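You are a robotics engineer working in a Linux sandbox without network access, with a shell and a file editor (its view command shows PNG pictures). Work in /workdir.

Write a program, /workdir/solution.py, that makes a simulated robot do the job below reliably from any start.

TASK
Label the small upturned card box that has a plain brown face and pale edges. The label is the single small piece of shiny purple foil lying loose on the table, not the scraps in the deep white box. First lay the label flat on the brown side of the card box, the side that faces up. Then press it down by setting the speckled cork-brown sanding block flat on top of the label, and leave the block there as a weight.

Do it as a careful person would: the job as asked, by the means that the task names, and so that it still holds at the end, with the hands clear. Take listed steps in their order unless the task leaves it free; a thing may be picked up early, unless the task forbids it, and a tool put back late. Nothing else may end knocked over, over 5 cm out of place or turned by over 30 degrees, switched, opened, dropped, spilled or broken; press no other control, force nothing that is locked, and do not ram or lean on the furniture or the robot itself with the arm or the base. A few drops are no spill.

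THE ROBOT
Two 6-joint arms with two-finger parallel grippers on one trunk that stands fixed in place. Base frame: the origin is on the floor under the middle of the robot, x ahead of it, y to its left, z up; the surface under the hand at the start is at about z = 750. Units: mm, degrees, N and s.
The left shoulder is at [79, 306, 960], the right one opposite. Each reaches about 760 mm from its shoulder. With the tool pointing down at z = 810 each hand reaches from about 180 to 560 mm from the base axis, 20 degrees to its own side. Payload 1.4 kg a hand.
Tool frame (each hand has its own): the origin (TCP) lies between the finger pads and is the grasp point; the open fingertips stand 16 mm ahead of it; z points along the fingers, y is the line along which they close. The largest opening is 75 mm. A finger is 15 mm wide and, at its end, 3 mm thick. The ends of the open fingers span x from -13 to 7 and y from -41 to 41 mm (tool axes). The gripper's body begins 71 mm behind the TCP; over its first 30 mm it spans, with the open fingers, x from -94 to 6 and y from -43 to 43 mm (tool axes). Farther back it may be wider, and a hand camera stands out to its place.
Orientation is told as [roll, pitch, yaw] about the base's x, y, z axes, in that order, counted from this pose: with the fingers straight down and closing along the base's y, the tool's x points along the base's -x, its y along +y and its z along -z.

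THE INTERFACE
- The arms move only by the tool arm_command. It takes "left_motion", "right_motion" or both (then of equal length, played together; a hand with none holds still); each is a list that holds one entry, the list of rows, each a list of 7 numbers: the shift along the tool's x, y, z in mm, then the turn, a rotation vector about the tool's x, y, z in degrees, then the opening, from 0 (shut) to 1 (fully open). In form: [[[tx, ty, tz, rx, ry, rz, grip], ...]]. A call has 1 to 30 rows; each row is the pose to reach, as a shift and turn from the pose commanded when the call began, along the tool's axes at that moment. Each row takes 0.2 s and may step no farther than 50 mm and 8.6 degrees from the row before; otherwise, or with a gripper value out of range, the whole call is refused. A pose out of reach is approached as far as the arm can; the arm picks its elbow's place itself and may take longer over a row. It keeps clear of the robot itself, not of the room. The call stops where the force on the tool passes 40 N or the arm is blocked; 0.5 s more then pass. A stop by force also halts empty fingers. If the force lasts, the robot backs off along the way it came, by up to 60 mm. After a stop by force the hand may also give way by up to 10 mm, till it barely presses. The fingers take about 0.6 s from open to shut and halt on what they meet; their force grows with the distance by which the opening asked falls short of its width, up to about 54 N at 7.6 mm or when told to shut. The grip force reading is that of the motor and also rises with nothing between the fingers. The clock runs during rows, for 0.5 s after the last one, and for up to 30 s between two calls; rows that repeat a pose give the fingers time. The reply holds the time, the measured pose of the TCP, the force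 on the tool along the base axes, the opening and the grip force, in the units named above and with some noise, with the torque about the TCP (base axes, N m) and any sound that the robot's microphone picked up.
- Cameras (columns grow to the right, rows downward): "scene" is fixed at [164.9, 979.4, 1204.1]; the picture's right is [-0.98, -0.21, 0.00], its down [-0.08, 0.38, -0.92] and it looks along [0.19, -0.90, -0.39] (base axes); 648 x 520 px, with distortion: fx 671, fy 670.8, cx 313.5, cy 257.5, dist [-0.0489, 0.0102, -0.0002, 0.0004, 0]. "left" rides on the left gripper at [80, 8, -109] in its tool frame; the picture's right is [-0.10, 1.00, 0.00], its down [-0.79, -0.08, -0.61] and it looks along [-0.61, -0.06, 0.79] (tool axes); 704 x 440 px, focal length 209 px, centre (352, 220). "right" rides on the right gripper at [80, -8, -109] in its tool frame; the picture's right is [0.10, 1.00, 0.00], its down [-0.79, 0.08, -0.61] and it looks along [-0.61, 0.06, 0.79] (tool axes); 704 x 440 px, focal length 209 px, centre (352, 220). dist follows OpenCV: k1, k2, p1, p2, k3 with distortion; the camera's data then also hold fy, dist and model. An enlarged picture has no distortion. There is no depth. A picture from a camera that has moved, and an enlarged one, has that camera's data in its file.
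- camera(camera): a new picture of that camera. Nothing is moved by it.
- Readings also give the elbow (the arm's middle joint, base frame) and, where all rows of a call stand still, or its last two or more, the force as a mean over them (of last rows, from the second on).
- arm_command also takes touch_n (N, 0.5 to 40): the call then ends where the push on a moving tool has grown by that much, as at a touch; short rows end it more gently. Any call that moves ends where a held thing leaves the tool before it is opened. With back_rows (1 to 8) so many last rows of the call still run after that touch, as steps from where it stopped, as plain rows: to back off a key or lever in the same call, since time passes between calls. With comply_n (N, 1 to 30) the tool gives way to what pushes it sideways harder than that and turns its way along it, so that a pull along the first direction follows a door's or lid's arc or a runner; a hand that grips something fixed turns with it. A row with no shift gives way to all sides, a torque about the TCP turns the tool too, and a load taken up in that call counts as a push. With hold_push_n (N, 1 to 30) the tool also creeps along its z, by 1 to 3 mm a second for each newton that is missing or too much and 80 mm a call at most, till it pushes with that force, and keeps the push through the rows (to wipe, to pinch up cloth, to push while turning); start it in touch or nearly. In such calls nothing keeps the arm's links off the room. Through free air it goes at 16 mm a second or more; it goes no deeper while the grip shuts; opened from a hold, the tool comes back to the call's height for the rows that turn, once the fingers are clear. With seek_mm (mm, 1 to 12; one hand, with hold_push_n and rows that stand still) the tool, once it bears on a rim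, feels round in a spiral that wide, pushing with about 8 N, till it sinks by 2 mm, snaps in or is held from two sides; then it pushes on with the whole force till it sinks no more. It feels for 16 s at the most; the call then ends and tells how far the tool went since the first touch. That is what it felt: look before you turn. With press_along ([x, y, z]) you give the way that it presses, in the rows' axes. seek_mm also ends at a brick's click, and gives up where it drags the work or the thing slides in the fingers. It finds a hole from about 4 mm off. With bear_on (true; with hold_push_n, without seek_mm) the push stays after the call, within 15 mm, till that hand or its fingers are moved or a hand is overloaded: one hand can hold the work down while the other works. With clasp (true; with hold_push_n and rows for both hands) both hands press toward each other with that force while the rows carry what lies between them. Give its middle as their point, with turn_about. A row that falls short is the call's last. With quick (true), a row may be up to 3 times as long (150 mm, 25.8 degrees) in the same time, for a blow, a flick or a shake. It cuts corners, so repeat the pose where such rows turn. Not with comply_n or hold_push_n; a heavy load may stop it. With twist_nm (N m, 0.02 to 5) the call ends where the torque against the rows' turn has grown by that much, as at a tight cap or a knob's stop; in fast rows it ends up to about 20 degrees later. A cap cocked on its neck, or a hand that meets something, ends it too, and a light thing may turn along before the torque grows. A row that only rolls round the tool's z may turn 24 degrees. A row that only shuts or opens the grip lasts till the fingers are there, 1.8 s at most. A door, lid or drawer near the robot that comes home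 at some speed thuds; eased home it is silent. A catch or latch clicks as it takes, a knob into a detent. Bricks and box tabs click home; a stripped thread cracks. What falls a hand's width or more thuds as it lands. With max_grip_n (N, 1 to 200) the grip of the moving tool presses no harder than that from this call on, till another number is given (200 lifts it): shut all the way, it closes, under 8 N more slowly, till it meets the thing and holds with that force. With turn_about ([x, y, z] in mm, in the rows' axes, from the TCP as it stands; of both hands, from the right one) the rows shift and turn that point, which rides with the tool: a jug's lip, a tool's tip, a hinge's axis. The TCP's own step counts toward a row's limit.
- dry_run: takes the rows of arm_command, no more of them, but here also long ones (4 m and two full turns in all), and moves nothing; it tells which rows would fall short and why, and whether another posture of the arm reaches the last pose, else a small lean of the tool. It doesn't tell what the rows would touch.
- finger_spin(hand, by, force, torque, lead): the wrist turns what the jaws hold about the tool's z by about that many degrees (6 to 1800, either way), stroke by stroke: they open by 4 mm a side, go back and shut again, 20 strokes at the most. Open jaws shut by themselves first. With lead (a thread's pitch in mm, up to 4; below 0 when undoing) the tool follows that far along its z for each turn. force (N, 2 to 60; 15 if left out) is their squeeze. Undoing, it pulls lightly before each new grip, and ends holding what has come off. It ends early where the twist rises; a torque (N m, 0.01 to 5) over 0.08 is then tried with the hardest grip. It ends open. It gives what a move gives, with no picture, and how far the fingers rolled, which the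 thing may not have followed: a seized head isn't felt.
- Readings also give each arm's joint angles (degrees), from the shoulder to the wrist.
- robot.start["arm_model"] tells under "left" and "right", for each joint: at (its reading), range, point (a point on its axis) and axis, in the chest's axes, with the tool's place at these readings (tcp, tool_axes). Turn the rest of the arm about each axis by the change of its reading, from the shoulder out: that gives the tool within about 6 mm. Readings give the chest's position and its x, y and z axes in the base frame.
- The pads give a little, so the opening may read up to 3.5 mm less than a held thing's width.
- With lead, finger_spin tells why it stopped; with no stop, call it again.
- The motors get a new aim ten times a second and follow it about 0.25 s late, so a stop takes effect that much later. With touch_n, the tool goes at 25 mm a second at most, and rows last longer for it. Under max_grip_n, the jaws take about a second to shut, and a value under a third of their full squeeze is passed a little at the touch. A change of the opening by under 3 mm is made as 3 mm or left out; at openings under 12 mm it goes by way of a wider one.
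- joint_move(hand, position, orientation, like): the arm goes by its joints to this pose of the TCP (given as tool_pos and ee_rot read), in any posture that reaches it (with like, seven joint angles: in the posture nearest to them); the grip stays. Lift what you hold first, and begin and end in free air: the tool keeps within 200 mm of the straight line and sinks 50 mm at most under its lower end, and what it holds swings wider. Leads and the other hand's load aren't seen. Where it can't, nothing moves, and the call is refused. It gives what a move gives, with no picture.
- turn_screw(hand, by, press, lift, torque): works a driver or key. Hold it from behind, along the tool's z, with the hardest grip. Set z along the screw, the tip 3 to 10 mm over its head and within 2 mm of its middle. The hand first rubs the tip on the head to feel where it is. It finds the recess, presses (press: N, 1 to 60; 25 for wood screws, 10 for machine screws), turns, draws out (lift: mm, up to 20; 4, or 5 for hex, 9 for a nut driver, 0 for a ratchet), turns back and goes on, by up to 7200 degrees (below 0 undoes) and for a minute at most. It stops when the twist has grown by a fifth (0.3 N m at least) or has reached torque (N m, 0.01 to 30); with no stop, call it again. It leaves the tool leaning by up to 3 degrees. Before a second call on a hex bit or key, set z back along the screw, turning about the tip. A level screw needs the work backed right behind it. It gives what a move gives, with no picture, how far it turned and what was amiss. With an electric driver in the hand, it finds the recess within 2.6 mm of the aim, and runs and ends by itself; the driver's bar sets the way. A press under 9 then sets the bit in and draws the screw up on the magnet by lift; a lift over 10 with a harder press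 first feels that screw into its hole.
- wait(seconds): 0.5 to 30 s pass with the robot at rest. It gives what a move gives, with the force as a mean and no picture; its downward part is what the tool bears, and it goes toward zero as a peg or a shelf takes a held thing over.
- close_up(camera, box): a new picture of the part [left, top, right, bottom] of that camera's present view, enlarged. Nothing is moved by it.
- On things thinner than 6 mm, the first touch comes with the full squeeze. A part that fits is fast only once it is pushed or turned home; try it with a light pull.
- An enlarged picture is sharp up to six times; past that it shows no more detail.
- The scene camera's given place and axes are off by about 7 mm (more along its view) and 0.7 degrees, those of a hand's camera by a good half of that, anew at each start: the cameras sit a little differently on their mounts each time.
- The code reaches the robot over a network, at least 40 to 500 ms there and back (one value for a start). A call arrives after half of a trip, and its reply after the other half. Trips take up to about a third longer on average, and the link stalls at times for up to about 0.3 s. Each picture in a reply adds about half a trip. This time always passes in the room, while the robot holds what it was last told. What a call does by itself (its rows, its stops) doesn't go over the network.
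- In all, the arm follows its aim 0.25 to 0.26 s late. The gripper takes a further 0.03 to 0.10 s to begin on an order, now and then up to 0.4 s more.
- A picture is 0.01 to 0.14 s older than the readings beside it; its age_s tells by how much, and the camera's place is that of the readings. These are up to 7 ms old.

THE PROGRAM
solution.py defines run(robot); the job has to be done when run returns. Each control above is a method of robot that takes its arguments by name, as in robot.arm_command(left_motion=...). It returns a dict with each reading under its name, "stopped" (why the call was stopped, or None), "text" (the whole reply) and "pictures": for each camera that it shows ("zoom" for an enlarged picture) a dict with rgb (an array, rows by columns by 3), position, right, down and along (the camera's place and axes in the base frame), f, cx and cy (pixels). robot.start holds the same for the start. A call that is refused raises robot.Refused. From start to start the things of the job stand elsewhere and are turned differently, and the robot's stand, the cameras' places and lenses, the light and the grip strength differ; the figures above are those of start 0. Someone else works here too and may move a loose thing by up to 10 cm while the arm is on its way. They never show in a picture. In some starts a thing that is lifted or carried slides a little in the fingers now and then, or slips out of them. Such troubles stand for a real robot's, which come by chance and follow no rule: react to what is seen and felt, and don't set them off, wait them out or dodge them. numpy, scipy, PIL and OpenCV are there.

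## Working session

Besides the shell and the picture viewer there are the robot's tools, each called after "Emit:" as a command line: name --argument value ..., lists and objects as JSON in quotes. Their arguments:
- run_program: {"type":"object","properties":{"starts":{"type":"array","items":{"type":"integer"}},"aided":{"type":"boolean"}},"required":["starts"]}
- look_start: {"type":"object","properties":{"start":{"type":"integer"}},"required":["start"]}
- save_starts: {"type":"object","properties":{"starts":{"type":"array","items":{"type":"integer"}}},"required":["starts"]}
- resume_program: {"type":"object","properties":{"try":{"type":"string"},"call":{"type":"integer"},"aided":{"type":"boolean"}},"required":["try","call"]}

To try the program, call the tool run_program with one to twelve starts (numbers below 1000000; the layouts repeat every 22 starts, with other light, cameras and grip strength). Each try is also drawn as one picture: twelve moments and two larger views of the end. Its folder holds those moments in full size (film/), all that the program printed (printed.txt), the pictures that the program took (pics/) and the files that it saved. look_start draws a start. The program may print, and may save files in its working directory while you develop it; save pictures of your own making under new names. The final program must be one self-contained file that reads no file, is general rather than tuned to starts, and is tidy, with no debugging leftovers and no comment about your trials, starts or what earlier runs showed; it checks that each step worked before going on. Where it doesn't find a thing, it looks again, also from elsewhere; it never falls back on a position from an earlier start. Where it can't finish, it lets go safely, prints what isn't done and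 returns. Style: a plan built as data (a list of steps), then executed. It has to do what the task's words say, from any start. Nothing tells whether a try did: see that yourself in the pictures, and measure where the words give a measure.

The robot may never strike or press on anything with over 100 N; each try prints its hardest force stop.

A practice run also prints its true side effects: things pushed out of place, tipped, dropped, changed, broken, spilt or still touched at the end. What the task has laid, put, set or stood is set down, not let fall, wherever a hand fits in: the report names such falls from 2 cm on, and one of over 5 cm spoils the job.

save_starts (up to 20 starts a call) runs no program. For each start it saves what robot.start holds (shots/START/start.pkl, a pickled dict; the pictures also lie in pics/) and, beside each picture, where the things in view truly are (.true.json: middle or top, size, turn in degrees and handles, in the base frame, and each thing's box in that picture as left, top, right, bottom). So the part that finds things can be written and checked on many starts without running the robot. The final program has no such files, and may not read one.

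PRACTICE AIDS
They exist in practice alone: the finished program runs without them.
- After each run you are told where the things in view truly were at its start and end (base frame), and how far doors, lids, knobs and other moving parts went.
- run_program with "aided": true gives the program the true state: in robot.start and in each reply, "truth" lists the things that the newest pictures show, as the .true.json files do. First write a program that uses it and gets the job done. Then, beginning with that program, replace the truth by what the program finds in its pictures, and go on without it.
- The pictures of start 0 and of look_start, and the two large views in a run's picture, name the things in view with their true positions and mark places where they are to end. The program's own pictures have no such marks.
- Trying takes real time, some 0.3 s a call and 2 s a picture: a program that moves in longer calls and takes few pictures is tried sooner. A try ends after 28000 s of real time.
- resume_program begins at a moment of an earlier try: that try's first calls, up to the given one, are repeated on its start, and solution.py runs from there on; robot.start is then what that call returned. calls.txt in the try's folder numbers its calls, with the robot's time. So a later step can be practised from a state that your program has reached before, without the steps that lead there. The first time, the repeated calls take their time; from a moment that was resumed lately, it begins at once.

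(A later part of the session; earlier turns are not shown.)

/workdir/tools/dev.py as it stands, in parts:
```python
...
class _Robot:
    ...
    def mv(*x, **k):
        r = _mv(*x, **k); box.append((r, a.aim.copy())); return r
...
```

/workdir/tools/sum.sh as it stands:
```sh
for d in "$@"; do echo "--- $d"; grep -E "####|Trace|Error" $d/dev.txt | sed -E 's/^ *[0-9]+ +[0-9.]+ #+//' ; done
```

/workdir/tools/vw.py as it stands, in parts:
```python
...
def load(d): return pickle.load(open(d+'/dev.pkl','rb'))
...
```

Emit:
run_program --starts '[45,47,46,57,56,38]' --aided true

```text
start 45: the program ran to its end; ended at 338 s after 190 calls; force stops 0; side effects: none; picture: runs/039_start45/film.png
truly, at the start (base frame, mm): offcut of foil middle [325.0, -45.0, 754.0], its own corners [[283.0, -39.0, 761.0], [306.0, -81.0, 754.0], [367.0, -50.0, 756.0], [342.0, -9.0, 760.0]], 100% lying open; upturned card box middle [336.0, 166.0, 784.0], turned 174.0 degrees; sanding block middle [395.0, -168.0, 765.0], turned 115.0 degrees; swivel lid middle [497.0, 93.0, 780.0], turned to 128.7 degrees (shut 0.0, open 135.0); wooden pot middle [498.0, 28.0, 761.0], turned -80.0 degrees; wooden box middle [500.0, 5.0, 763.0], turned -86.0 degrees; wooden pot middle [440.0, -62.0, 758.0], turned -50.0 degrees; wooden box middle [319.0, 380.0, 846.0], turned 159.0 degrees; swivel lid middle [323.0, 396.0, 851.0], turned to -0.0 degrees (shut 0.0, open 135.0); free end of the tape middle [283.0, -428.0, 828.0], slid to 0.0 (shut 0.0, open 45.0); tape roll middle [367.0, -426.0, 808.0], turned to 0.0 degrees (shut 0.0, open 360.0); swivel lid middle [447.0, 406.0, 866.0], turned to -0.0 degrees (shut 0.0, open 135.0); wooden box middle [447.0, 406.0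, 849.0], turned -157.0 degrees; wooden box middle [360.0, 427.0, 823.0], turned -70.0 degrees; red tape dispenser middle [355.0, -426.0, 798.0], turned -89.0 degrees; wooden pot lid middle [557.0, -238.0, 782.0], turned -108.0 degrees
truly, at the end (base frame, mm): upturned card box middle [336.0, 166.0, 784.0], turned 174.0 degrees; sanding block middle [342.0, 169.0, 834.0], turned 84.0 degrees; free end of the tape middle [283.0, -428.0, 828.0], slid to 0.0 (shut 0.0, open 45.0); tape roll middle [367.0, -426.0, 808.0], turned to 0.0 degrees (shut 0.0, open 360.0); swivel lid middle [447.0, 406.0, 866.0], turned to -0.0 degrees (shut 0.0, open 135.0); wooden box middle [447.0, 406.0, 849.0], turned -157.0 degrees; red tape dispenser middle [355.0, -426.0, 798.0], turned -89.0 degrees; small patterned box middle [332.0, -497.0, 758.0], turned -92.0 degrees; swivel lid middle [539.0, 433.0, 833.0], turned to -0.0 degrees (shut 0.0, open 135.0); offcut of foil middle [511.0, -566.0, 933.0], its own corners [[472.0, -527.0, 920.0], [499.0, -621.0, 932.0], [552.0, -605.0, 946.0], [526.0, -513.0, 927.0]], 100% lying open; swivel lid middle [534.0, 510.0, 851.0], turned to 0.0 degrees (shut 0.0, open 135.0); wooden box middle [529.0, 508.0, 835.0], turned -138.0 degrees; red gift box lid middle [336.0, -616.0, 783.0], turned -93.0 degrees; ball of spoilt foil middle [497.0, -595.0, 911.0], turned -74.0 degrees; wooden pot lid middle [553.0, -292.0, 774.0], turned -87.0 degrees; wooden pot middle [555.0, -259.0, 779.0], turned -115.0 degrees
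truly, parts that move: swivel lid turns from 0 (shut) to 135 (open) degrees: 128.7 at the start, 128.7 to 128.7 on the way, 128.7 at the end; swivel lid turns from 0 (shut) to 135 (open) degrees: -0 at the start, -0 to -0 on the way, -0 at the end; free end of the tape slides from 0 (shut) to 45 (open) mm: 0 at the start, 0 to 0 on the way, 0 at the end; tape roll turns from 0 (shut) to 360 (open) degrees: 0 at the start, 0 to 0 on the way, 0 at the end; swivel lid turns from 0 (shut) to 135 (open) degrees: -0 at the start, -0 to -0 on the way, -0 at the end; swivel lid turns from 0 (shut) to 135 (open) degrees: 0 at the start, 0 to 0 on the way, 0 at the end; swivel lid turns from 0 (shut) to 135 (open) degrees: 128.7 at the start, 128.7 to 128.7 on the way, 128.7 at the end; swivel lid turns from 0 (shut) to 135 (open) degrees: -0 at the start, -0 to -0 on the way, -0 at the end
smooth the label out: the left arm fell short of a pose
smooth the label out: the left arm fell short of a pose
Done: the label lies on the box, under the sanding block.

start 47: the program ran to its end; ended at 361 s after 199 calls; force stops 0; side effects: none; picture: runs/039_start47/film.png
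truly, at the start (base frame, mm): offcut of foil middle [425.0, 105.0, 754.0], its own corners [[383.0, 111.0, 761.0], [406.0, 69.0, 754.0], [467.0, 100.0, 756.0], [442.0, 141.0, 760.0]], 100% lying open; upturned card box middle [443.0, 364.0, 784.0], turned 34.0 degrees; sanding block middle [474.0, -93.0, 765.0], turned -74.0 degrees; wooden box middle [419.0, 530.0, 846.0], turned 159.0 degrees; swivel lid middle [423.0, 546.0, 851.0], turned to -0.0 degrees (shut 0.0, open 135.0); free end of the tape middle [383.0, -278.0, 828.0], slid to 0.0 (shut 0.0, open 45.0); swivel lid middle [356.0, 562.0, 810.0], turned to -0.0 degrees (shut 0.0, open 135.0); wooden box middle [357.0, 578.0, 809.0], turned 169.0 degrees; wooden pot middle [540.0, 88.0, 758.0], turned -50.0 degrees; swivel lid middle [358.0, 596.0, 809.0], turned to 0.0 degrees (shut 0.0, open 135.0); swivel lid middle [598.0, 243.0, 780.0], turned to 128.7 degrees (shut 0.0, open 135.0); tape roll middle [467.0, -276.0, 808.0], turned to 0.0 degrees (shut 0.0, open 360.0); wooden box middle [460.0, 577.0, 823.0], turned -70.0 degrees; red tape dispenser middle [455.0, -276.0, 798.0], turned -89.0 degrees; wooden box middle [359.0, 612.0, 809.0], turned 173.0 degrees; swivel lid middle [390.0, 621.0, 827.0], turned to -0.0 degrees (shut 0.0, open 135.0)
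truly, at the end (base frame, mm): upturned card box middle [443.0, 364.0, 784.0], turned 34.0 degrees; sanding block middle [448.0, 354.0, 834.0], turned -54.0 degrees; free end of the tape middle [383.0, -278.0, 828.0], slid to 0.0 (shut 0.0, open 45.0); tape roll middle [467.0, -276.0, 808.0], turned to 0.0 degrees (shut 0.0, open 360.0); small patterned box middle [432.0, -347.0, 758.0], turned -92.0 degrees; wooden box middle [419.0, 530.0, 846.0], turned 159.0 degrees; red tape dispenser middle [455.0, -276.0, 798.0], turned -89.0 degrees; red gift box lid middle [436.0, -466.0, 783.0], turned -93.0 degrees; swivel lid middle [356.0, 562.0, 810.0], turned to -0.0 degrees (shut 0.0, open 135.0); wooden box middle [357.0, 578.0, 809.0], turned 169.0 degrees; offcut of foil middle [611.0, -416.0, 933.0], its own corners [[572.0, -377.0, 920.0], [599.0, -471.0, 932.0], [652.0, -455.0, 946.0], [626.0, -363.0, 927.0]], 100% lying open; swivel lid middle [547.0, 556.0, 866.0], turned to -0.0 degrees (shut 0.0, open 135.0); wooden box middle [547.0, 556.0, 849.0], turned -157.0 degrees; swivel lid middle [598.0, 243.0, 780.0], turned to 128.7 degrees (shut 0.0, open 135.0); swivel lid middle [544.0, 553.0, 785.0], turned to 0.0 degrees (shut 0.0, open 135.0); offcut of foil middle [653.0, -485.0, 932.0], its own corners [[603.0, -469.0, 933.0], [619.0, -521.0, 938.0], [703.0, -499.0, 938.0], [687.0, -448.0, 932.0]], 100% lying open
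truly, parts that move: swivel lid turns from 0 (shut) to 135 (open) degrees: -0 at the start, -0 to -0 on the way, -0 at the end; free end of the tape slides from 0 (shut) to 45 (open) mm: 0 at the start, 0 to 0 on the way, 0 at the end; swivel lid turns from 0 (shut) to 135 (open) degrees: -0 at the start, -0 to -0 on the way, -0 at the end; swivel lid turns from 0 (shut) to 135 (open) degrees: 0 at the start, 0 to 0 on the way, 0 at the end; swivel lid turns from 0 (shut) to 135 (open) degrees: 128.7 at the start, 128.7 to 128.7 on the way, 128.7 at the end; tape roll turns from 0 (shut) to 360 (open) degrees: 0 at the start, 0 to 0 on the way, 0 at the end; swivel lid turns from 0 (shut) to 135 (open) degrees: -0 at the start, -0 to -0 on the way, -0 at the end; swivel lid turns from 0 (shut) to 135 (open) degrees: -0 at the start, -0 to -0 on the way, -0 at the end
Done: the label lies on the box, under the sanding block.

start 46: the program ran to its end; ended at 524 s after 251 calls; force stops 0; side effects: none; picture: runs/039_start46/film.png
truly, at the start (base frame, mm): offcut of foil middle [375.0, 155.0, 754.0], its own corners [[333.0, 161.0, 761.0], [356.0, 119.0, 754.0], [417.0, 150.0, 756.0], [392.0, 191.0, 760.0]], 100% lying open; upturned card box middle [433.0, 331.0, 784.0], turned 101.0 degrees; sanding block middle [450.0, -41.0, 765.0], turned -135.0 degrees; free end of the tape middle [333.0, -228.0, 828.0], slid to 0.0 (shut 0.0, open 45.0); tape roll middle [417.0, -226.0, 808.0], turned to 0.0 degrees (shut 0.0, open 360.0); red tape dispenser middle [405.0, -226.0, 798.0], turned -89.0 degrees; wooden box middle [369.0, 580.0, 846.0], turned 159.0 degrees; swivel lid middle [373.0, 596.0, 851.0], turned to -0.0 degrees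 (shut 0.0, open 135.0); swivel lid middle [548.0, 293.0, 780.0], turned to 128.7 degrees (shut 0.0, open 135.0); swivel lid middle [306.0, 612.0, 810.0], turned to -0.0 degrees (shut 0.0, open 135.0); wooden pot middle [490.0, 138.0, 758.0], turned -50.0 degrees; small patterned box middle [382.0, -297.0, 758.0], turned -92.0 degrees; wooden pot middle [548.0, 228.0, 761.0], turned -80.0 degrees; wooden box middle [307.0, 628.0, 809.0], turned 169.0 degrees; swivel lid middle [497.0, 606.0, 866.0], turned to -0.0 degrees (shut 0.0, open 135.0); wooden box middle [550.0, 205.0, 763.0], turned -86.0 degrees
truly, at the end (base frame, mm): upturned card box middle [435.0, 332.0, 784.0], turned 101.0 degrees; sanding block middle [423.0, 338.0, 834.0], turned 174.0 degrees; free end of the tape middle [333.0, -228.0, 828.0], slid to 0.0 (shut 0.0, open 45.0); red gift box lid middle [386.0, -416.0, 783.0], turned -93.0 degrees; tape roll middle [417.0, -226.0, 808.0], turned to 0.0 degrees (shut 0.0, open 360.0); small patterned box middle [382.0, -297.0, 758.0], turned -92.0 degrees; red tape dispenser middle [405.0, -226.0, 798.0], turned -89.0 degrees; wooden box middle [369.0, 580.0, 846.0], turned 159.0 degrees; ball of spoilt foil middle [549.0, -306.0, 910.0], turned 98.0 degrees; swivel lid middle [373.0, 596.0, 851.0], turned to -0.0 degrees (shut 0.0, open 135.0); swivel lid middle [306.0, 612.0, 810.0], turned to -0.0 degrees (shut 0.0, open 135.0); wooden box middle [307.0, 628.0, 809.0], turned 169.0 degrees; swivel lid middle [308.0, 646.0, 809.0], turned to 0.0 degrees (shut 0.0, open 135.0); swivel lid middle [548.0, 293.0, 780.0], turned to 128.7 degrees (shut 0.0, open 135.0); wooden box middle [410.0, 627.0, 823.0], turned -70.0 degrees; wooden box middle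 [309.0, 662.0, 809.0], turned 173.0 degrees
truly, parts that move: free end of the tape slides from 0 (shut) to 45 (open) mm: 0 at the start, 0 to 0 on the way, 0 at the end; tape roll turns from 0 (shut) to 360 (open) degrees: 0 at the start, 0 to 0 on the way, 0 at the end; swivel lid turns from 0 (shut) to 135 (open) degrees: -0 at the start, -0 to -0 on the way, -0 at the end; swivel lid turns from 0 (shut) to 135 (open) degrees: 128.7 at the start, 128.7 to 128.7 on the way, 128.7 at the end; swivel lid turns from 0 (shut) to 135 (open) degrees: -0 at the start, -0 to -0 on the way, -0 at the end; swivel lid turns from 0 (shut) to 135 (open) degrees: -0 at the start, -0 to -0 on the way, -0 at the end; swivel lid turns from 0 (shut) to 135 (open) degrees: 128.7 at the start, -0 to 128.7 on the way, -0 at the end; swivel lid turns from 0 (shut) to 135 (open) degrees: 0 at the start, 0 to 0 on the way, 0 at the end
pick up the label: the fingertips slid over the label
lay the label on the box: the label is not in the hand
pick up the block: the left hand cannot get at the sanding block
Done: the label lies on the box, under the sanding block.

start 57: the program ran to its end; ended at 256 s after 113 calls; force stops 0; side effects: none; picture: runs/039_start57/film.png
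truly, at the start (base frame, mm): offcut of foil middle [275.0, 55.0, 754.0], its own corners [[233.0, 61.0, 761.0], [256.0, 19.0, 754.0], [317.0, 50.0, 756.0], [292.0, 91.0, 760.0]], 100% lying open; upturned card box middle [259.0, 253.0, 784.0], turned -83.0 degrees; sanding block middle [325.0, -83.0, 765.0], turned 34.0 degrees; swivel lid middle [447.0, 193.0, 780.0], turned to 128.7 degrees (shut 0.0, open 135.0); wooden pot middle [448.0, 128.0, 761.0], turned -80.0 degrees; wooden pot middle [390.0, 38.0, 758.0], turned -50.0 degrees; wooden box middle [450.0, 105.0, 763.0], turned -86.0 degrees; free end of the tape middle [233.0, -328.0, 828.0], slid to 0.0 (shut 0.0, open 45.0); wooden box middle [269.0, 480.0, 846.0], turned 159.0 degrees; tape roll middle [317.0, -326.0, 808.0], turned to 0.0 degrees (shut 0.0, open 360.0); wooden pot lid middle [507.0, -138.0, 782.0], turned -108.0 degrees; swivel lid middle [273.0, 496.0, 851.0], turned to -0.0 degrees (shut 0.0, open 135.0); swivel lid middle [397.0, 506.0, 866.0], turned to -0.0 degrees (shut 0.0, open 135.0); wooden pot middle [505.0, -159.0, 779.0], turned -115.0 degrees; red tape dispenser middle [305.0, -326.0, 798.0], turned -89.0 degrees; wooden box middle [397.0, 506.0, 849.0], turned -157.0 degrees
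truly, at the end (base frame, mm): upturned card box middle [324.0, 236.0, 784.0], turned -84.0 degrees; sanding block middle [322.0, 237.0, 834.0], turned 174.0 degrees; free end of the tape middle [233.0, -328.0, 828.0], slid to 0.0 (shut 0.0, open 45.0); tape roll middle [317.0, -326.0, 808.0], turned to 0.0 degrees (shut 0.0, open 360.0); wooden box middle [269.0, 480.0, 846.0], turned 159.0 degrees; swivel lid middle [273.0, 496.0, 851.0], turned to -0.0 degrees (shut 0.0, open 135.0); ball of spoilt foil middle [449.0, -406.0, 910.0], turned 98.0 degrees; red tape dispenser middle [305.0, -326.0, 798.0], turned -89.0 degrees; small patterned box middle [282.0, -397.0, 758.0], turned -92.0 degrees; swivel lid middle [397.0, 506.0, 866.0], turned to -0.0 degrees (shut 0.0, open 135.0); swivel lid middle [206.0, 512.0, 810.0], turned to -0.0 degrees (shut 0.0, open 135.0); wooden box middle [310.0, 527.0, 823.0], turned -70.0 degrees; wooden box middle [397.0, 506.0, 849.0], turned -157.0 degrees; wooden box middle [207.0, 528.0, 809.0], turned 169.0 degrees; red gift box lid middle [286.0, -516.0, 783.0], turned -93.0 degrees; swivel lid middle [386.0, 540.0, 833.0], turned to -0.0 degrees (shut 0.0, open 135.0)
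truly, parts that move: swivel lid turns from 0 (shut) to 135 (open) degrees: 128.7 at the start, 128.7 to 128.7 on the way, 128.7 at the end; free end of the tape slides from 0 (shut) to 45 (open) mm: 0 at the start, 0 to 0 on the way, 0 at the end; tape roll turns from 0 (shut) to 360 (open) degrees: 0 at the start, 0 to 0 on the way, 0 at the end; swivel lid turns from 0 (shut) to 135 (open) degrees: -0 at the start, -0 to -0 on the way, -0 at the end; swivel lid turns from 0 (shut) to 135 (open) degrees: -0 at the start, -0 to -0 on the way, -0 at the end; swivel lid turns from 0 (shut) to 135 (open) degrees: 128.7 at the start, 128.7 to 128.7 on the way, 128.7 at the end; swivel lid turns from 0 (shut) to 135 (open) degrees: -0 at the start, -0 to -0 on the way, -0 at the end; swivel lid turns from 0 (shut) to 135 (open) degrees: -0 at the start, -0 to -0 on the way, -0 at the end
Done: the label lies on the box, under the sanding block.

start 56: the program ran to its end; ended at 361 s after 218 calls; force stops 0; side effects: none; picture: runs/039_start56/film.png
truly, at the start (base frame, mm): offcut of foil middle [275.0, 55.0, 754.0], its own corners [[233.0, 61.0, 761.0], [256.0, 19.0, 754.0], [317.0, 50.0, 756.0], [292.0, 91.0, 760.0]], 100% lying open; upturned card box middle [264.0, 207.0, 784.0], turned 153.0 degrees; sanding block middle [400.0, -86.0, 765.0], turned 89.0 degrees; wooden pot middle [390.0, 38.0, 758.0], turned -50.0 degrees; swivel lid middle [447.0, 193.0, 780.0], turned to 128.7 degrees (shut 0.0, open 135.0); wooden pot middle [448.0, 128.0, 761.0], turned -80.0 degrees; wooden box middle [269.0, 480.0, 846.0], turned 159.0 degrees; wooden box middle [450.0, 105.0, 763.0], turned -86.0 degrees; swivel lid middle [273.0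, 496.0, 851.0], turned to -0.0 degrees (shut 0.0, open 135.0); wooden pot lid middle [507.0, -138.0, 782.0], turned -108.0 degrees; swivel lid middle [397.0, 506.0, 866.0], turned to -0.0 degrees (shut 0.0, open 135.0); wooden pot middle [499.0, -134.0, 762.0], turned 8.0 degrees; wooden pot middle [505.0, -159.0, 779.0], turned -115.0 degrees; free end of the tape middle [233.0, -328.0, 828.0], slid to 0.0 (shut 0.0, open 45.0); wooden box middle [397.0, 506.0, 849.0], turned -157.0 degrees; tape roll middle [317.0, -326.0, 808.0], turned to 0.0 degrees (shut 0.0, open 360.0)
truly, at the end (base frame, mm): upturned card box middle [264.0, 208.0, 784.0], turned 153.0 degrees; sanding block middle [275.0, 216.0, 834.0], turned 45.0 degrees; free end of the tape middle [233.0, -328.0, 828.0], slid to 0.0 (shut 0.0, open 45.0); tape roll middle [317.0, -326.0, 808.0], turned to 0.0 degrees (shut 0.0, open 360.0); wooden box middle [269.0, 480.0, 846.0], turned 159.0 degrees; swivel lid middle [273.0, 496.0, 851.0], turned to -0.0 degrees (shut 0.0, open 135.0); ball of spoilt foil middle [449.0, -406.0, 910.0], turned 98.0 degrees; red tape dispenser middle [305.0, -326.0, 798.0], turned -89.0 degrees; small patterned box middle [282.0, -397.0, 758.0], turned -92.0 degrees; swivel lid middle [397.0, 506.0, 866.0], turned to -0.0 degrees (shut 0.0, open 135.0); wooden box middle [310.0, 527.0, 823.0], turned -70.0 degrees; swivel lid middle [206.0, 512.0, 810.0], turned to -0.0 degrees (shut 0.0, open 135.0); offcut of foil middle [461.0, -466.0, 933.0], its own corners [[422.0, -427.0, 920.0], [449.0, -521.0, 932.0], [502.0, -505.0, 946.0], [476.0, -413.0, 927.0]], 100% lying open; wooden box middle [397.0, 506.0, 849.0], turned -157.0 degrees; ball of spoilt foil middle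 [498.0, -393.0, 910.0], turned 51.0 degrees; wooden box middle [207.0, 528.0, 809.0], turned 169.0 degrees
truly, parts that move: swivel lid turns from 0 (shut) to 135 (open) degrees: 128.7 at the start, 128.7 to 128.7 on the way, 128.7 at the end; swivel lid turns from 0 (shut) to 135 (open) degrees: -0 at the start, -0 to -0 on the way, -0 at the end; swivel lid turns from 0 (shut) to 135 (open) degrees: -0 at the start, -0 to -0 on the way, -0 at the end; free end of the tape slides from 0 (shut) to 45 (open) mm: 0 at the start, 0 to 0 on the way, 0 at the end; tape roll turns from 0 (shut) to 360 (open) degrees: 0 at the start, 0 to 0 on the way, 0 at the end; swivel lid turns from 0 (shut) to 135 (open) degrees: 0 at the start, 0 to 0 on the way, 0 at the end; swivel lid turns from 0 (shut) to 135 (open) degrees: 0 at the start, 0 to 0 on the way, 0 at the end; swivel lid turns from 0 (shut) to 135 (open) degrees: 128.7 at the start, 128.7 to 128.7 on the way, 128.7 at the end
pick up the label: the fingertips slid over the label
pick up the label: the fingertips slid over the label
pick up the label: the fingertips slid over the label
bring the block within reach: the sanding block has gone from under the hand
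Done: the label lies on the box, under the sanding block.

start 38: the program ran to its end; ended at 211 s after 109 calls; force stops 0; side effects: none; picture: runs/039_start38/film.png
truly, at the start (base frame, mm): offcut of foil middle [375.0, 55.0, 754.0], its own corners [[333.0, 61.0, 761.0], [356.0, 19.0, 754.0], [417.0, 50.0, 756.0], [392.0, 91.0, 760.0]], 100% lying open; upturned card box middle [416.0, 275.0, 784.0], turned -45.0 degrees; sanding block middle [457.0, -143.0, 765.0], turned 174.0 degrees; wooden box middle [369.0, 480.0, 846.0], turned 159.0 degrees; swivel lid middle [373.0, 496.0, 851.0], turned to -0.0 degrees (shut 0.0, open 135.0); swivel lid middle [547.0, 193.0, 780.0], turned to 128.7 degrees (shut 0.0, open 135.0); wooden pot middle [490.0, 38.0, 758.0], turned -50.0 degrees; free end of the tape middle [333.0, -328.0, 828.0], slid to 0.0 (shut 0.0, open 45.0); wooden pot middle [548.0, 128.0, 761.0], turned -80.0 degrees; swivel lid middle [306.0, 512.0, 810.0], turned to -0.0 degrees (shut 0.0, open 135.0); wooden box middle [550.0, 105.0, 763.0], turned -86.0 degrees; wooden box middle [307.0, 528.0, 809.0], turned 169.0 degrees; swivel lid middle [497.0, 506.0, 866.0], turned to -0.0 degrees (shut 0.0, open 135.0); wooden box middle [410.0, 527.0, 823.0], turned -70.0 degrees; tape roll middle [417.0, -326.0, 808.0], turned to 0.0 degrees (shut 0.0, open 360.0); wooden box middle [497.0, 506.0, 849.0], turned -157.0 degrees
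truly, at the end (base frame, mm): upturned card box middle [416.0, 275.0, 784.0], turned -45.0 degrees; sanding block middle [416.0, 271.0, 834.0], turned -134.0 degrees; free end of the tape middle [333.0, -328.0, 828.0], slid to 0.0 (shut 0.0, open 45.0); wooden box middle [369.0, 480.0, 846.0], turned 159.0 degrees; swivel lid middle [373.0, 496.0, 851.0], turned to -0.0 degrees (shut 0.0, open 135.0); tape roll middle [417.0, -326.0, 808.0], turned to 0.0 degrees (shut 0.0, open 360.0); swivel lid middle [306.0, 512.0, 810.0], turned to -0.0 degrees (shut 0.0, open 135.0); red tape dispenser middle [405.0, -326.0, 798.0], turned -89.0 degrees; wooden box middle [307.0, 528.0, 809.0], turned 169.0 degrees; small patterned box middle [382.0, -397.0, 758.0], turned -92.0 degrees; swivel lid middle [308.0, 546.0, 809.0], turned to 0.0 degrees (shut 0.0, open 135.0); wooden box middle [410.0, 527.0, 823.0], turned -70.0 degrees; wooden box middle [309.0, 562.0, 809.0], turned 173.0 degrees; swivel lid middle [340.0, 571.0, 827.0], turned to -0.0 degrees (shut 0.0, open 135.0); wooden box middle [356.0, 573.0, 827.0], turned -82.0 degrees; red gift box lid middle [386.0, -516.0, 783.0], turned -93.0 degrees
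truly, parts that move: swivel lid turns from 0 (shut) to 135 (open) degrees: -0 at the start, -0 to -0 on the way, -0 at the end; swivel lid turns from 0 (shut) to 135 (open) degrees: 128.7 at the start, 128.7 to 128.7 on the way, 128.7 at the end; free end of the tape slides from 0 (shut) to 45 (open) mm: 0 at the start, 0 to 0 on the way, 0 at the end; swivel lid turns from 0 (shut) to 135 (open) degrees: -0 at the start, -0 to -0 on the way, -0 at the end; swivel lid turns from 0 (shut) to 135 (open) degrees: -0 at the start, -0 to -0 on the way, -0 at the end; tape roll turns from 0 (shut) to 360 (open) degrees: 0 at the start, 0 to 0 on the way, 0 at the end; swivel lid turns from 0 (shut) to 135 (open) degrees: 0 at the start, 0 to 0 on the way, 0 at the end; swivel lid turns from 0 (shut) to 135 (open) degrees: 0 at the start, 0 to 0 on the way, 0 at the end
bring the block within reach: the sanding block has gone from under the hand
Done: the label lies on the box, under the sanding block.
```

```bash
cd /workdir; sh tools/sum.sh runs/039* | grep -vE "^ (lay|set|smoo) |withdrawn sand|no free" | sed -E 's/ z\[[^]]*\]//' | cut -c1-160 | uniq; grep -h "  ang" runs/039*/dev.txt | wc -l; grep -B3 -A3 "fell short" runs/039_start45/dev.txt | cut -c1-170
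```

```text
--- runs/039_start38
 pick foil[379, 56, 866] L44/40 W44/43 y36 o0.71 
   withdrawn foil[414, 274, 823] L58/56 W45/44 y53 o0.99
!!!!! bring the block within reach Setback('the sanding block has gone from under the hand') foil[414, 274, 823] L58/56 W45/44 y53 o0.99
 pick foil[414, 274, 823] L58/56 W45/44 y53 o0.99 
 END t211 foil[414, 273, 819] L69/62 W50/49 y51 o1.00 card[416.0, 275.0, 784.0] y-45.0 ft[750.0, 819.0] sand[416.0, 271.0, 834.0] y-134.0 ft[819.0, 849.0]
--- runs/039_start45
 pick foil[323, -45, 867] L41/39 W47/42 y28 o0.65 
   withdrawn foil[338, 159, 823] L49/50 W48/44 y91 o0.79
   withdrawn foil[342, 165, 822] L50/63 W49/43 y88 o0.88
!!!!! smooth the label out Setback('the left arm fell short of a pose') foil[340, 165, 822] L50/63 W48/45 y86 o0.88
 RESYNC [ 331.8  166.9  864.1] [ 334.7  165.5  864. ] ang3.3
   withdrawn foil[341, 155, 822] L51/63 W49/44 y85 o0.83
!!!!! smooth the label out Setback('the left arm fell short of a pose') foil[338, 158, 822] L52/62 W49/45 y83 o0.90
 RESYNC [ 328.5  159.3  864.2] [ 331.9  156.8  864. ] ang3.2
   withdrawn foil[338, 152, 822] L51/62 W49/44 y78 o0.89
   withdrawn foil[340, 168, 822] L51/63 W49/43 y79 o0.81
 pick foil[340, 168, 822] L51/63 W49/43 y79 o0.81 
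 END t338 foil[339, 166, 819] L49/64 W49/49 y84 o0.93 card[336.0, 166.0, 784.0] y174.0 ft[750.0, 819.0] sand[342.0, 169.0, 834.0] y84.0 ft[819.0, 849.0]
--- runs/039_start46
!!!!! pick up the label Setback('the fingertips slid over the label') foil[371, 154, 753] L65/61 W44/46 y24 o1.00
 pick foil[374, 156, 754] L65/48 W44/45 y19 o0.88 
!!!!! lay the label on the box Setback('the label is not in the hand') foil[374, 156, 754] L65/48 W44/45 y19 o0.88
 pick foil[378, 150, 867] L51/33 W44/44 y-11 o0.64 
   withdrawn foil[422, 332, 822] L62/47 W45/49 y-4 o0.85
   withdrawn foil[429, 330, 822] L61/51 W47/48 y-2 o0.89
   withdrawn foil[423, 336, 821] L63/50 W47/49 y-4 o0.86
   withdrawn foil[430, 332, 822] L61/54 W47/49 y-3 o0.83
   withdrawn foil[427, 338, 821] L63/52 W47/49 y-4 o0.89
   withdrawn foil[431, 332, 821] L61/56 W46/49 y-4 o0.87
   withdrawn foil[426, 336, 821] L61/56 W47/50 y-6 o0.89
!!!!! pick up the block Setback('the left hand cannot get at the sanding block') foil[426, 336, 821] L61/56 W47/50 y-6 o0.89
 pick foil[426, 336, 821] L61/56 W47/50 y-6 o0.89 
 END t524 foil[426, 336, 819] L62/57 W46/50 y-6 o0.93 card[435.0, 332.0, 784.0] y101.0 ft[750.0, 819.0] sand[423.0, 338.0, 834.0] y174.0 ft[819.0, 849.0]
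--- runs/039_start47
 pick foil[428, 108, 863] L43/36 W49/43 y28 o0.65 
   withdrawn foil[445, 359, 823] L46/58 W42/48 y123 o0.83
   withdrawn foil[443, 366, 822] L49/63 W43/48 y129 o0.86
   withdrawn foil[436, 364, 821] L53/63 W45/50 y125 o0.90
   withdrawn foil[448, 356, 821] L53/62 W44/50 y126 o0.92
   withdrawn foil[440, 361, 821] L53/63 W45/49 y125 o0.94
   withdrawn foil[441, 371, 820] L53/64 W46/50 y128 o0.94
   withdrawn foil[450, 355, 822] L54/62 W45/49 y124 o0.93
 pick foil[450, 355, 822] L54/62 W45/49 y124 o0.93 
 END t361 foil[450, 355, 819] L54/65 W46/49 y120 o0.97 card[443.0, 364.0, 784.0] y34.0 ft[750.0, 819.0] sand[448.0, 354.0, 834.0] y-54.0 ft[819.0, 849.0]
--- runs/039_start56
!!!!! pick up the label Setback('the fingertips slid over the label') foil[279, 57, 752] L68/68 W49/49 y29 o1.00
!!!!! pick up the label Setback('the fingertips slid over the label') foil[282, 59, 752] L68/68 W49/48 y27 o1.00
!!!!! pick up the label Setback('the fingertips slid over the label') foil[287, 61, 752] L68/68 W48/49 y22 o1.00
 pick foil[291, 61, 865] L50/36 W45/37 y5 o0.60 
   withdrawn foil[262, 191, 822] L59/40 W45/38 y57 o0.75
   withdrawn foil[261, 182, 822] L59/40 W45/41 y49 o0.74
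   withdrawn foil[266, 207, 822] L59/40 W46/40 y51 o0.77
   withdrawn foil[263, 201, 822] L58/39 W45/43 y50 o0.74
   withdrawn foil[267, 205, 822] L59/39 W46/43 y47 o0.75
   withdrawn foil[265, 200, 822] L59/43 W46/47 y47 o0.81
   withdrawn foil[268, 211, 822] L59/42 W46/47 y45 o0.80
!!!!! bring the block within reach Setback('the sanding block has gone from under the hand') foil[268, 211, 822] L59/42 W46/47 y45 o0.80
 pick foil[268, 211, 822] L59/42 W46/47 y45 o0.80 
 END t361 foil[266, 209, 819] L63/38 W47/46 y48 o0.78 card[264.0, 208.0, 784.0] y153.0 ft[750.0, 819.0] sand[275.0, 216.0, 834.0] y45.0 ft[819.0, 850.0]
--- runs/039_start57
 pick foil[278, 53, 863] L53/47 W47/40 y24 o0.72 
   withdrawn foil[332, 232, 823] L51/46 W47/42 y10 o0.76
   withdrawn foil[324, 228, 823] L50/51 W49/43 y2 o0.80
   withdrawn foil[324, 237, 823] L58/52 W49/44 y-1 o0.84
   withdrawn foil[323, 236, 822] L65/60 W49/47 y-5 o1.00
 pick foil[323, 236, 822] L65/60 W49/47 y-5 o1.00 
 END t255 foil[325, 236, 819] L67/62 W50/49 y-6 o1.00 card[324.0, 236.0, 784.0] y-84.0 ft[750.0, 819.0] sand[322.0, 237.0, 834.0] y174.0 ft[819.0, 849.0]
0
 52 110.6 l move [ 331.9  165.8  815. ] y-11 p0 v5 err [ 3.9  0.   5.1] dy0.3 F [ 3.5 -0.3  3.1] w29.3 
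 53 112.5 l move [ 324.   163.9  810. ] y-11 p0 v5 err [ 11.2   0.9   9.7] dy0.2 F [ 3.7  1.1  9.6] w29.3 
 54 114.4 l move [ 324.   163.9  807.5] y-11 p0 v5 err [ 10.6   0.3  12. ] dy0.3 F [  3.1   1.1  10.6] w29.3 
 55 115.9 ####!!!!! smooth the label out Setback('the left arm fell short of a pose') foil[340, 165, 822] L50/63 W48/45 y86 z[0, 1, 0, 10] o0.88
 56 117.4 l move [ 334.7  165.5  864. ] y-10 p0 v22 err [-2.9  1.4  0.1] dy0.3 F [-2.1  1.1 -2.7] w53.3 
 56 117.4 #### RESYNC [ 331.8  166.9  864.1] [ 334.7  165.5  864. ] ang3.3
 57 118.7 l grip 75.0 w 74.9 F -2.1 [ 332.5  167.4  865.2] foil[340, 164, 822] L50/62 W49/43 y86 z[1, 3, 0, 12] o0.88 sand[395.0, -168.0, 765.0] y115.0 ft[750.0, 780.0]
--
 84 156.7 l move [ 330.2  156.   812.5] y-15 p0 v5 err [ 2.1 -2.1  6.6] dy-0.3 F [ 0.2  2.1  8.8] w31.2 
 85 158.6 l move [ 323.8  163.7  810. ] y-15 p0 v5 err [ 8.4 -6.9  9.6] dy0.0 F [ 3.7 -3.9  4.4] w31.2 
 86 160.5 l move [ 323.8  163.7  807.5] y-15 p0 v5 err [ 8.  -6.6 11.6] dy0.0 F [ 0.8 -1.7  9. ] w31.2 
 87 162.0 ####!!!!! smooth the label out Setback('the left arm fell short of a pose') foil[338, 158, 822] L52/62 W49/45 y83 z[0, 4, 1, 9] o0.90
 88 163.5 l move [ 331.9  156.8  864. ] y-15 p0 v22 err [-3.3  2.5  0.2] dy0.2 F [ 0.5  1.2 -2.1] w55.2 
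 88 163.5 #### RESYNC [ 328.5  159.3  864.2] [ 331.9  156.8  864. ] ang3.2
 89 164.8 l grip 75.0 w 74.9 F -1.4 [ 328.4  158.9  864.3] foil[338, 160, 822] L51/63 W49/43 y82 z[1, 4, 0, 12] o0.87 sand[395.0, -168.0, 765.0] y115.0 ft[750.0, 780.0]
```

```bash
cd /workdir; cat > tools/pinches.py <<'E'
import re,sys,glob,numpy as np
for d in sys.argv[1:]:
    try: T=open(d+'/dev.txt').read().split('\n')
    except Exception: continue
    for i,l in enumerate(T):
        if ' grip 0.0 ' not in l: continue
        j=max(k for k in range(i) if ' grip ' in T[k]); mv=[k for k in range(j,i) if ' move ' in T[k]]
        if not mv: continue
        f=lambda s:np.array(re.search(r'foil\[(\d+), (-?\d+)',s).groups(),float)
        yaw=float(re.search(r' y(-?\d+) p',T[mv[-1]])[1]); e=np.array(re.search(r'err \[([^\]]*)\]',T[mv[-1]])[1].split(),float)
        pos=np.array(re.search(r'\[([^\]]*)\] foil',l)[1].split(),float); goal=np.array(re.search(r'move \[([^\]]*)\]',T[mv[-1]])[1].split(),float)+e
        c=np.array([-np.sin(np.radians(yaw)),np.cos(np.radians(yaw))])
        w=float(re.search(r' w ([\d.-]+)',l)[1]); o=re.search(r' o([\d.]+)',l)[1]; L=re.search(r'L(\d+/\d+)',l)[1]
        lk=max(k for k in range(i) if 'LOOK' in T[k]); b=re.search(r'b (\[[^\]]*\])',T[lk])[1]
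        hd=np.degrees(np.arctan2(pos[1]-300,pos[0]-60))
        print('%-12s %s rel%4.0f sp%4.1f pr%4.1f w%4.1f shift%5.1f hand%5.1f L%s o%s b%s %s'%(d[5:],l[:3],(yaw-hd+180)%360-180,float(re.search(r'grip ([\d.]+)',T[j])[1]),e[2],w,(f(l)-f(T[j]))@c,(pos-goal)[:2]@c,L,o,b,'MISS' if w<0.4 else ''))
E
python3 tools/pinches.py runs/032_* runs/03[789]_*
```

```text
032_start30   12 rel -46 sp28.0 pr 8.6 w 1.9 shift  1.4 hand -0.5 L36/41 o0.64 b[ 1.3  3.5  3.7] 
032_start44   18 rel -43 sp28.0 pr 8.3 w 1.5 shift  0.5 hand  1.1 L45/40 o0.64 b[-1.5 -0.5  2.7] 
032_start48   12 rel -12 sp28.0 pr 8.8 w 1.5 shift  2.2 hand  0.8 L41/43 o0.69 b[ 2.5 -0.1  2.8] 
032_start56   12 rel -13 sp28.0 pr 8.6 w 1.4 shift  1.4 hand  0.7 L40/43 o0.69 b[ 0.1 -1.7  1.5] 
032_start58   12 rel -36 sp28.0 pr10.2 w 1.6 shift  0.5 hand -0.6 L47/40 o0.73 b[-1.1 -3.   4.4] 
032_start62   14 rel -43 sp28.0 pr 6.4 w 1.4 shift -0.5 hand  0.2 L31/42 o0.62 b[-0.7 -2.8  0.9] 
037_start40   13 rel -43 sp28.0 pr 6.9 w 1.6 shift  3.2 hand  1.8 L47/37 o0.66 b[-0.5 -2.6  0.2] 
037_start41   13 rel -38 sp28.0 pr 7.2 w 1.5 shift  3.2 hand  2.8 L46/44 o0.68 b[-1.4 -3.5 -0.8] 
037_start42   12 rel -62 sp28.0 pr 5.1 w 1.3 shift  3.2 hand  2.0 L46/40 o0.67 b[-1.8  3.1 -0.7] 
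037_start43   12 rel -37 sp28.0 pr 5.4 w 1.4 shift -0.5 hand  0.4 L47/40 o0.68 b[ 0.5  1.1  1.1] 
037_start45   12 rel  -8 sp28.0 pr 9.1 w 1.4 shift  0.0 hand  0.2 L42/45 o0.66 b[-0.9  0.1  0.5] 
037_start46   12 rel -36 sp28.0 pr 6.5 w 1.5 shift -1.8 hand  0.9 L29/38 o0.55 b[ 0.4  1.4  3. ] 
037_start52   12 rel -45 sp28.0 pr 5.8 w 0.0 shift 15.2 hand  0.2 L66/66 o1.00 b[ 1.7  4.4  1.3] MISS
037_start52   23 rel -44 sp27.0 pr 7.3 w 0.0 shift 14.4 hand  1.5 L66/66 o1.00 b[ 1.8  4.4  1.1] MISS
037_start52   35 rel -45 sp28.0 pr13.2 w 0.0 shift  8.1 hand -0.8 L44/55 o0.93 b[ 1.7  4.3  1.3] MISS
037_start52   50 rel -46 sp31.0 pr16.1 w 1.5 shift  0.4 hand -2.4 L37/41 o0.55 b[ 1.6  4.5  1.5] 
037_start57   14 rel -10 sp28.0 pr 8.9 w 0.0 shift  2.6 hand -2.5 L47/44 o0.77 b[-1.7 -1.6  1.9] MISS
037_start57   25 rel -20 sp27.0 pr 7.5 w 1.4 shift  4.9 hand -1.0 L45/46 o0.75 b[-1.9 -2.  -1.6] 
038_start34   12 rel -14 sp28.0 pr 7.6 w 0.8 shift  1.8 hand -0.7 L38/42 o0.72 b[ 1.  -2.3  1.6] 
038_start43   12 rel -37 sp28.0 pr 5.1 w 1.4 shift  0.5 hand  0.7 L42/37 o0.67 b[ 0.5  1.   1. ] 
038_start45   12 rel  -9 sp28.0 pr 8.8 w 1.4 shift  0.0 hand -0.4 L42/40 o0.68 b[-0.9  0.1 -0. ] 
038_start47   14 rel -40 sp28.0 pr 7.6 w 1.7 shift  1.7 hand  0.3 L45/42 o0.76 b[-2.6  0.4  0.4] 
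038_start55   12 rel -24 sp28.0 pr 6.4 w 1.4 shift  3.6 hand  0.1 L50/51 o0.83 b[-0.4 -1.5  1.1] 
038_start59   15 rel -33 sp28.0 pr 5.0 w 1.7 shift  2.8 hand  0.3 L36/48 o0.68 b[-0.1  1.5 -2.2] 
038_start60   12 rel -27 sp28.0 pr 7.1 w 1.4 shift  1.3 hand  0.7 L31/39 o0.64 b[ 0.3 -5.  -1.2] 
038_start61   12 rel  -9 sp28.0 pr 7.1 w 1.7 shift -1.5 hand -1.3 L56/21 o0.66 b[-1.3  2.8  1.3] 
039_start38   12 rel -26 sp28.0 pr 7.2 w 1.4 shift  4.0 hand  0.6 L37/38 o0.68 b[-0.4 -5.5 -1.4] 
039_start45   12 rel  -9 sp28.0 pr 9.3 w 1.9 shift -1.3 hand -0.6 L41/38 o0.65 b[-0.9  0.1  0.7] 
039_start46   12 rel -36 sp28.0 pr 7.1 w 0.0 shift  4.9 hand -1.3 L64/60 o0.99 b[ 0.4  1.4  3.3] MISS
039_start46   23 rel -40 sp27.0 pr 7.2 w 1.1 shift  6.4 hand -0.7 L64/48 o0.86 b[ 0.9  1.6  1.2] 
039_start46   49 rel -47 sp28.0 pr 6.3 w 1.3 shift  4.3 hand  0.2 L48/32 o0.61 b[ 0.9  1.6 -0.3] 
039_start47   12 rel -40 sp28.0 pr 7.3 w 1.7 shift  2.9 hand  1.2 L40/33 o0.66 b[-2.6  0.3  0.3] 
039_start56   12 rel -14 sp28.0 pr 7.7 w 0.0 shift 14.8 hand  0.6 L69/65 o1.00 b[ 0.2 -1.7  1.6] MISS
039_start56   25 rel -15 sp27.0 pr 7.5 w 0.0 shift 14.8 hand  0.5 L68/68 o1.00 b[ 0.1 -2.1 -0.6] MISS
039_start56   38 rel -19 sp28.0 pr11.1 w 0.0 shift 11.2 hand -1.7 L68/67 o1.00 b[ 0.1 -2.2 -0.7] MISS
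039_start56   49 rel -25 sp31.0 pr14.1 w 1.5 shift  2.5 hand  1.5 L47/34 o0.60 b[ 0.2 -2.4 -0.5] 
039_start57   12 rel -10 sp28.0 pr 8.7 w 1.4 shift  0.4 hand -1.4 L48/40 o0.71 b[-1.8 -1.6  1.9] 
```

```bash
cd /workdir; cat > tools/strokes.py <<'E'
import re,sys,pickle,numpy as np
out=[]
for d in sys.argv[1:]:
    try: T=open(d+'/dev.txt').read().split('\n'); G=pickle.load(open(d+'/dev.pkl','rb'))['log']
    except Exception: continue
    def foil(n):
        for k in range(n,-1,-1):
            for t in G[k].get('truth') or []:
                if t['name']=='offcut of foil' and t['centre'][2]<900: return np.array(t['own_corners'],float),t['lies_open']
    s=''
    for i,l in enumerate(T):
        m=re.match(r' *(\d+) +[\d.]+ l grip ([\d.]+) ',l)
        if not m or not 35<float(m[2])<60 or 'v5' not in T[i-1] : continue
        e=np.array(re.search(r'err \[([^\]]*)\]',T[i-1])[1].split(),float)
        if e[2]<8: continue
        n=int(m[1]); yaw=float(re.search(r' y(-?\d+) p',T[i-1])[1]); c=np.array([-np.sin(np.radians(yaw)),np.cos(np.radians(yaw))])
        (a,oa),(b,ob)=foil(n-1),foil(n)
        pos=np.array(G[n]['left_tool_pos']); hd=np.degrees(np.arctan2(pos[1]-300,pos[0]-60))
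        hand=(pos-np.array(G[n-1]['left_tool_pos']))[:2]@c
        pa,pb=np.sort(a[:,:2]@c),np.sort(b[:,:2]@c)
        dm,dp=pb[:2].mean()-pa[:2].mean(),pb[2:].mean()-pa[2:].mean()
        s+=' | %.0f:%+.0f,%+.0f h%+.0f'%(pa[2:].mean()-pa[:2].mean(),dm,dp,hand); rel=(yaw-hd+180)%360-180
    if s: print('%-11s rel%4.0f'%(d[5:],rel),s)
E
python3 tools/strokes.py runs/032_* runs/03[789]_*
```

```text
032_start30 rel  15  | 40:-7,-6 h+3 | 39:-8,-2 h+5 | 47:+6,+13 h+2 | 51:-10,-9 h+2 | 44:-7,-5 h+3
032_start44 rel -82  | 52:-6,+0 h+6 | 56:+6,+9 h+0 | 56:-9,-7 h+3 | 55:-10,-10 h+0
032_start48 rel -51  | 52:+2,+8 h-3 | 54:-10,-9 h+1 | 51:+9,+11 h-1 | 52:-7,-4 h+4 | 52:-5,+0 h+7
032_start56 rel -18  | 46:-4,-3 h+7 | 48:+2,+6 h-0 | 50:-3,-1 h+6 | 52:+8,+8 h-1 | 52:-4,-4 h+6
032_start58 rel -80  | 51:-2,+10 h+0
032_start62 rel -65  | 43:-4,+6 h+6 | 53:-4,-3 h+7 | 54:+1,+2 h+7
037_start40 rel -59  | 50:-5,+8 h+6
037_start41 rel -33  | 50:-4,+2 h+6 | 56:-5,-5 h+5 | 57:-4,-1 h+6
037_start42 rel-104  | 47:+8,+8 h-3 | 50:-4,-4 h+7 | 51:-5,-3 h+6 | 53:-4,-2 h+6 | 55:-3,-2 h+8 | 55:-4,-3 h+7 | 56:+4,+10 h+1
037_start43 rel  68  | 49:-1,+1 h-1 | 49:-0,+1 h+0 | 48:+10,+12 h-0 | 50:-10,-10 h+1 | 50:+11,+12 h-1 | 51:-12,-12 h+0 | 51:+11,+11 h-1
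037_start45 rel   6  | 45:-11,-11 h+0 | 48:+7,+10 h-2 | 49:+8,+9 h+1 | 50:-11,-11 h+1 | 49:+8,+8 h-1 | 50:-12,-11 h+1
037_start46 rel-102  | 39:+4,+12 h+1 | 50:-11,-11 h+2 | 51:-9,-8 h+0 | 51:-9,-8 h+1 | 52:-8,-8 h+0 | 51:-4,-2 h+6 | 54:-3,-2 h+1
037_start52 rel -10  | 40:-7,-7 h+4 | 40:-5,-3 h+6 | 39:-6,+9 h+5 | 52:-8,-7 h+3 | 48:-4,-2 h+6 | 49:-6,-5 h+5 | 50:-5,-5 h+6
037_start57 rel -69  | 55:-2,+1 h-1
038_start34 rel  -4  | 46:-9,-2 h+0 | 51:-9,-9 h-0 | 52:+9,+10 h-2 | 53:-9,-9 h+0 | 53:+11,+11 h-1 | 53:-7,-6 h+5 | 53:+7,+7 h-4
038_start43 rel  76  | 49:-13,-3 h-0 | 56:+12,+11 h+0 | 57:+9,+9 h-1 | 57:-7,-7 h+0 | 57:+12,+11 h-0 | 53:+10,+8 h-0 | 52:+3,+8 h-1
038_start45 rel  20  | 45:-4,-3 h-0 | 44:-10,+3 h-1 | 56:+7,+8 h-2 | 58:-12,-10 h+0 | 58:+10,+9 h-2
038_start47 rel  17  | 53:-8,+4 h+1
038_start55 rel   0  | 52:-7,-5 h+0 | 54:+12,+13 h-1 | 54:-11,-10 h+0 | 55:+11,+12 h-1 | 54:-9,-9 h+1 | 56:-9,-9 h-0 | 57:+8,+8 h-1
038_start59 rel -50  | 47:-8,+0 h+5 | 59:-6,-6 h+5
038_start60 rel -44  | 45:-10,+4 h+4
038_start61 rel -93  | 45:+5,+12 h-1 | 52:+8,+7 h-0 | 54:-4,-4 h+7 | 55:+10,+10 h-1 | 55:-11,-10 h+1 | 57:-10,-9 h+2
039_start38 rel -42  | 48:-8,+4 h+4
039_start45 rel   9  | 44:-6,-0 h-1 | 50:+3,+10 h-1 | 56:-8,-8 h+1 | 56:-8,-7 h-0 | 56:+12,+12 h-1
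039_start46 rel-102  | 45:-10,-1 h+2 | 56:-4,-3 h+7 | 56:-9,-8 h+1 | 56:-4,-4 h+7 | 57:-9,-7 h+2 | 58:-5,-4 h+6 | 59:-7,-7 h+1
039_start47 rel  26  | 48:-8,-2 h+1 | 54:+6,+8 h-3 | 51:-2,+5 h-4 | 58:-10,-10 h+2 | 58:+9,+9 h-2 | 58:+8,+8 h-3 | 58:-13,-13 h-1
039_start56 rel -18  | 45:-10,-5 h+0 | 49:-9,-9 h-1 | 50:+10,+10 h-2 | 48:-7,-6 h+5 | 49:+4,+4 h-0 | 48:-5,-3 h+5 | 50:+8,+9 h-3
039_start57 rel -78  | 47:+12,+14 h-0 | 50:-11,-10 h+1 | 52:-4,-1 h+7 | 56:-3,+3 h+7
```

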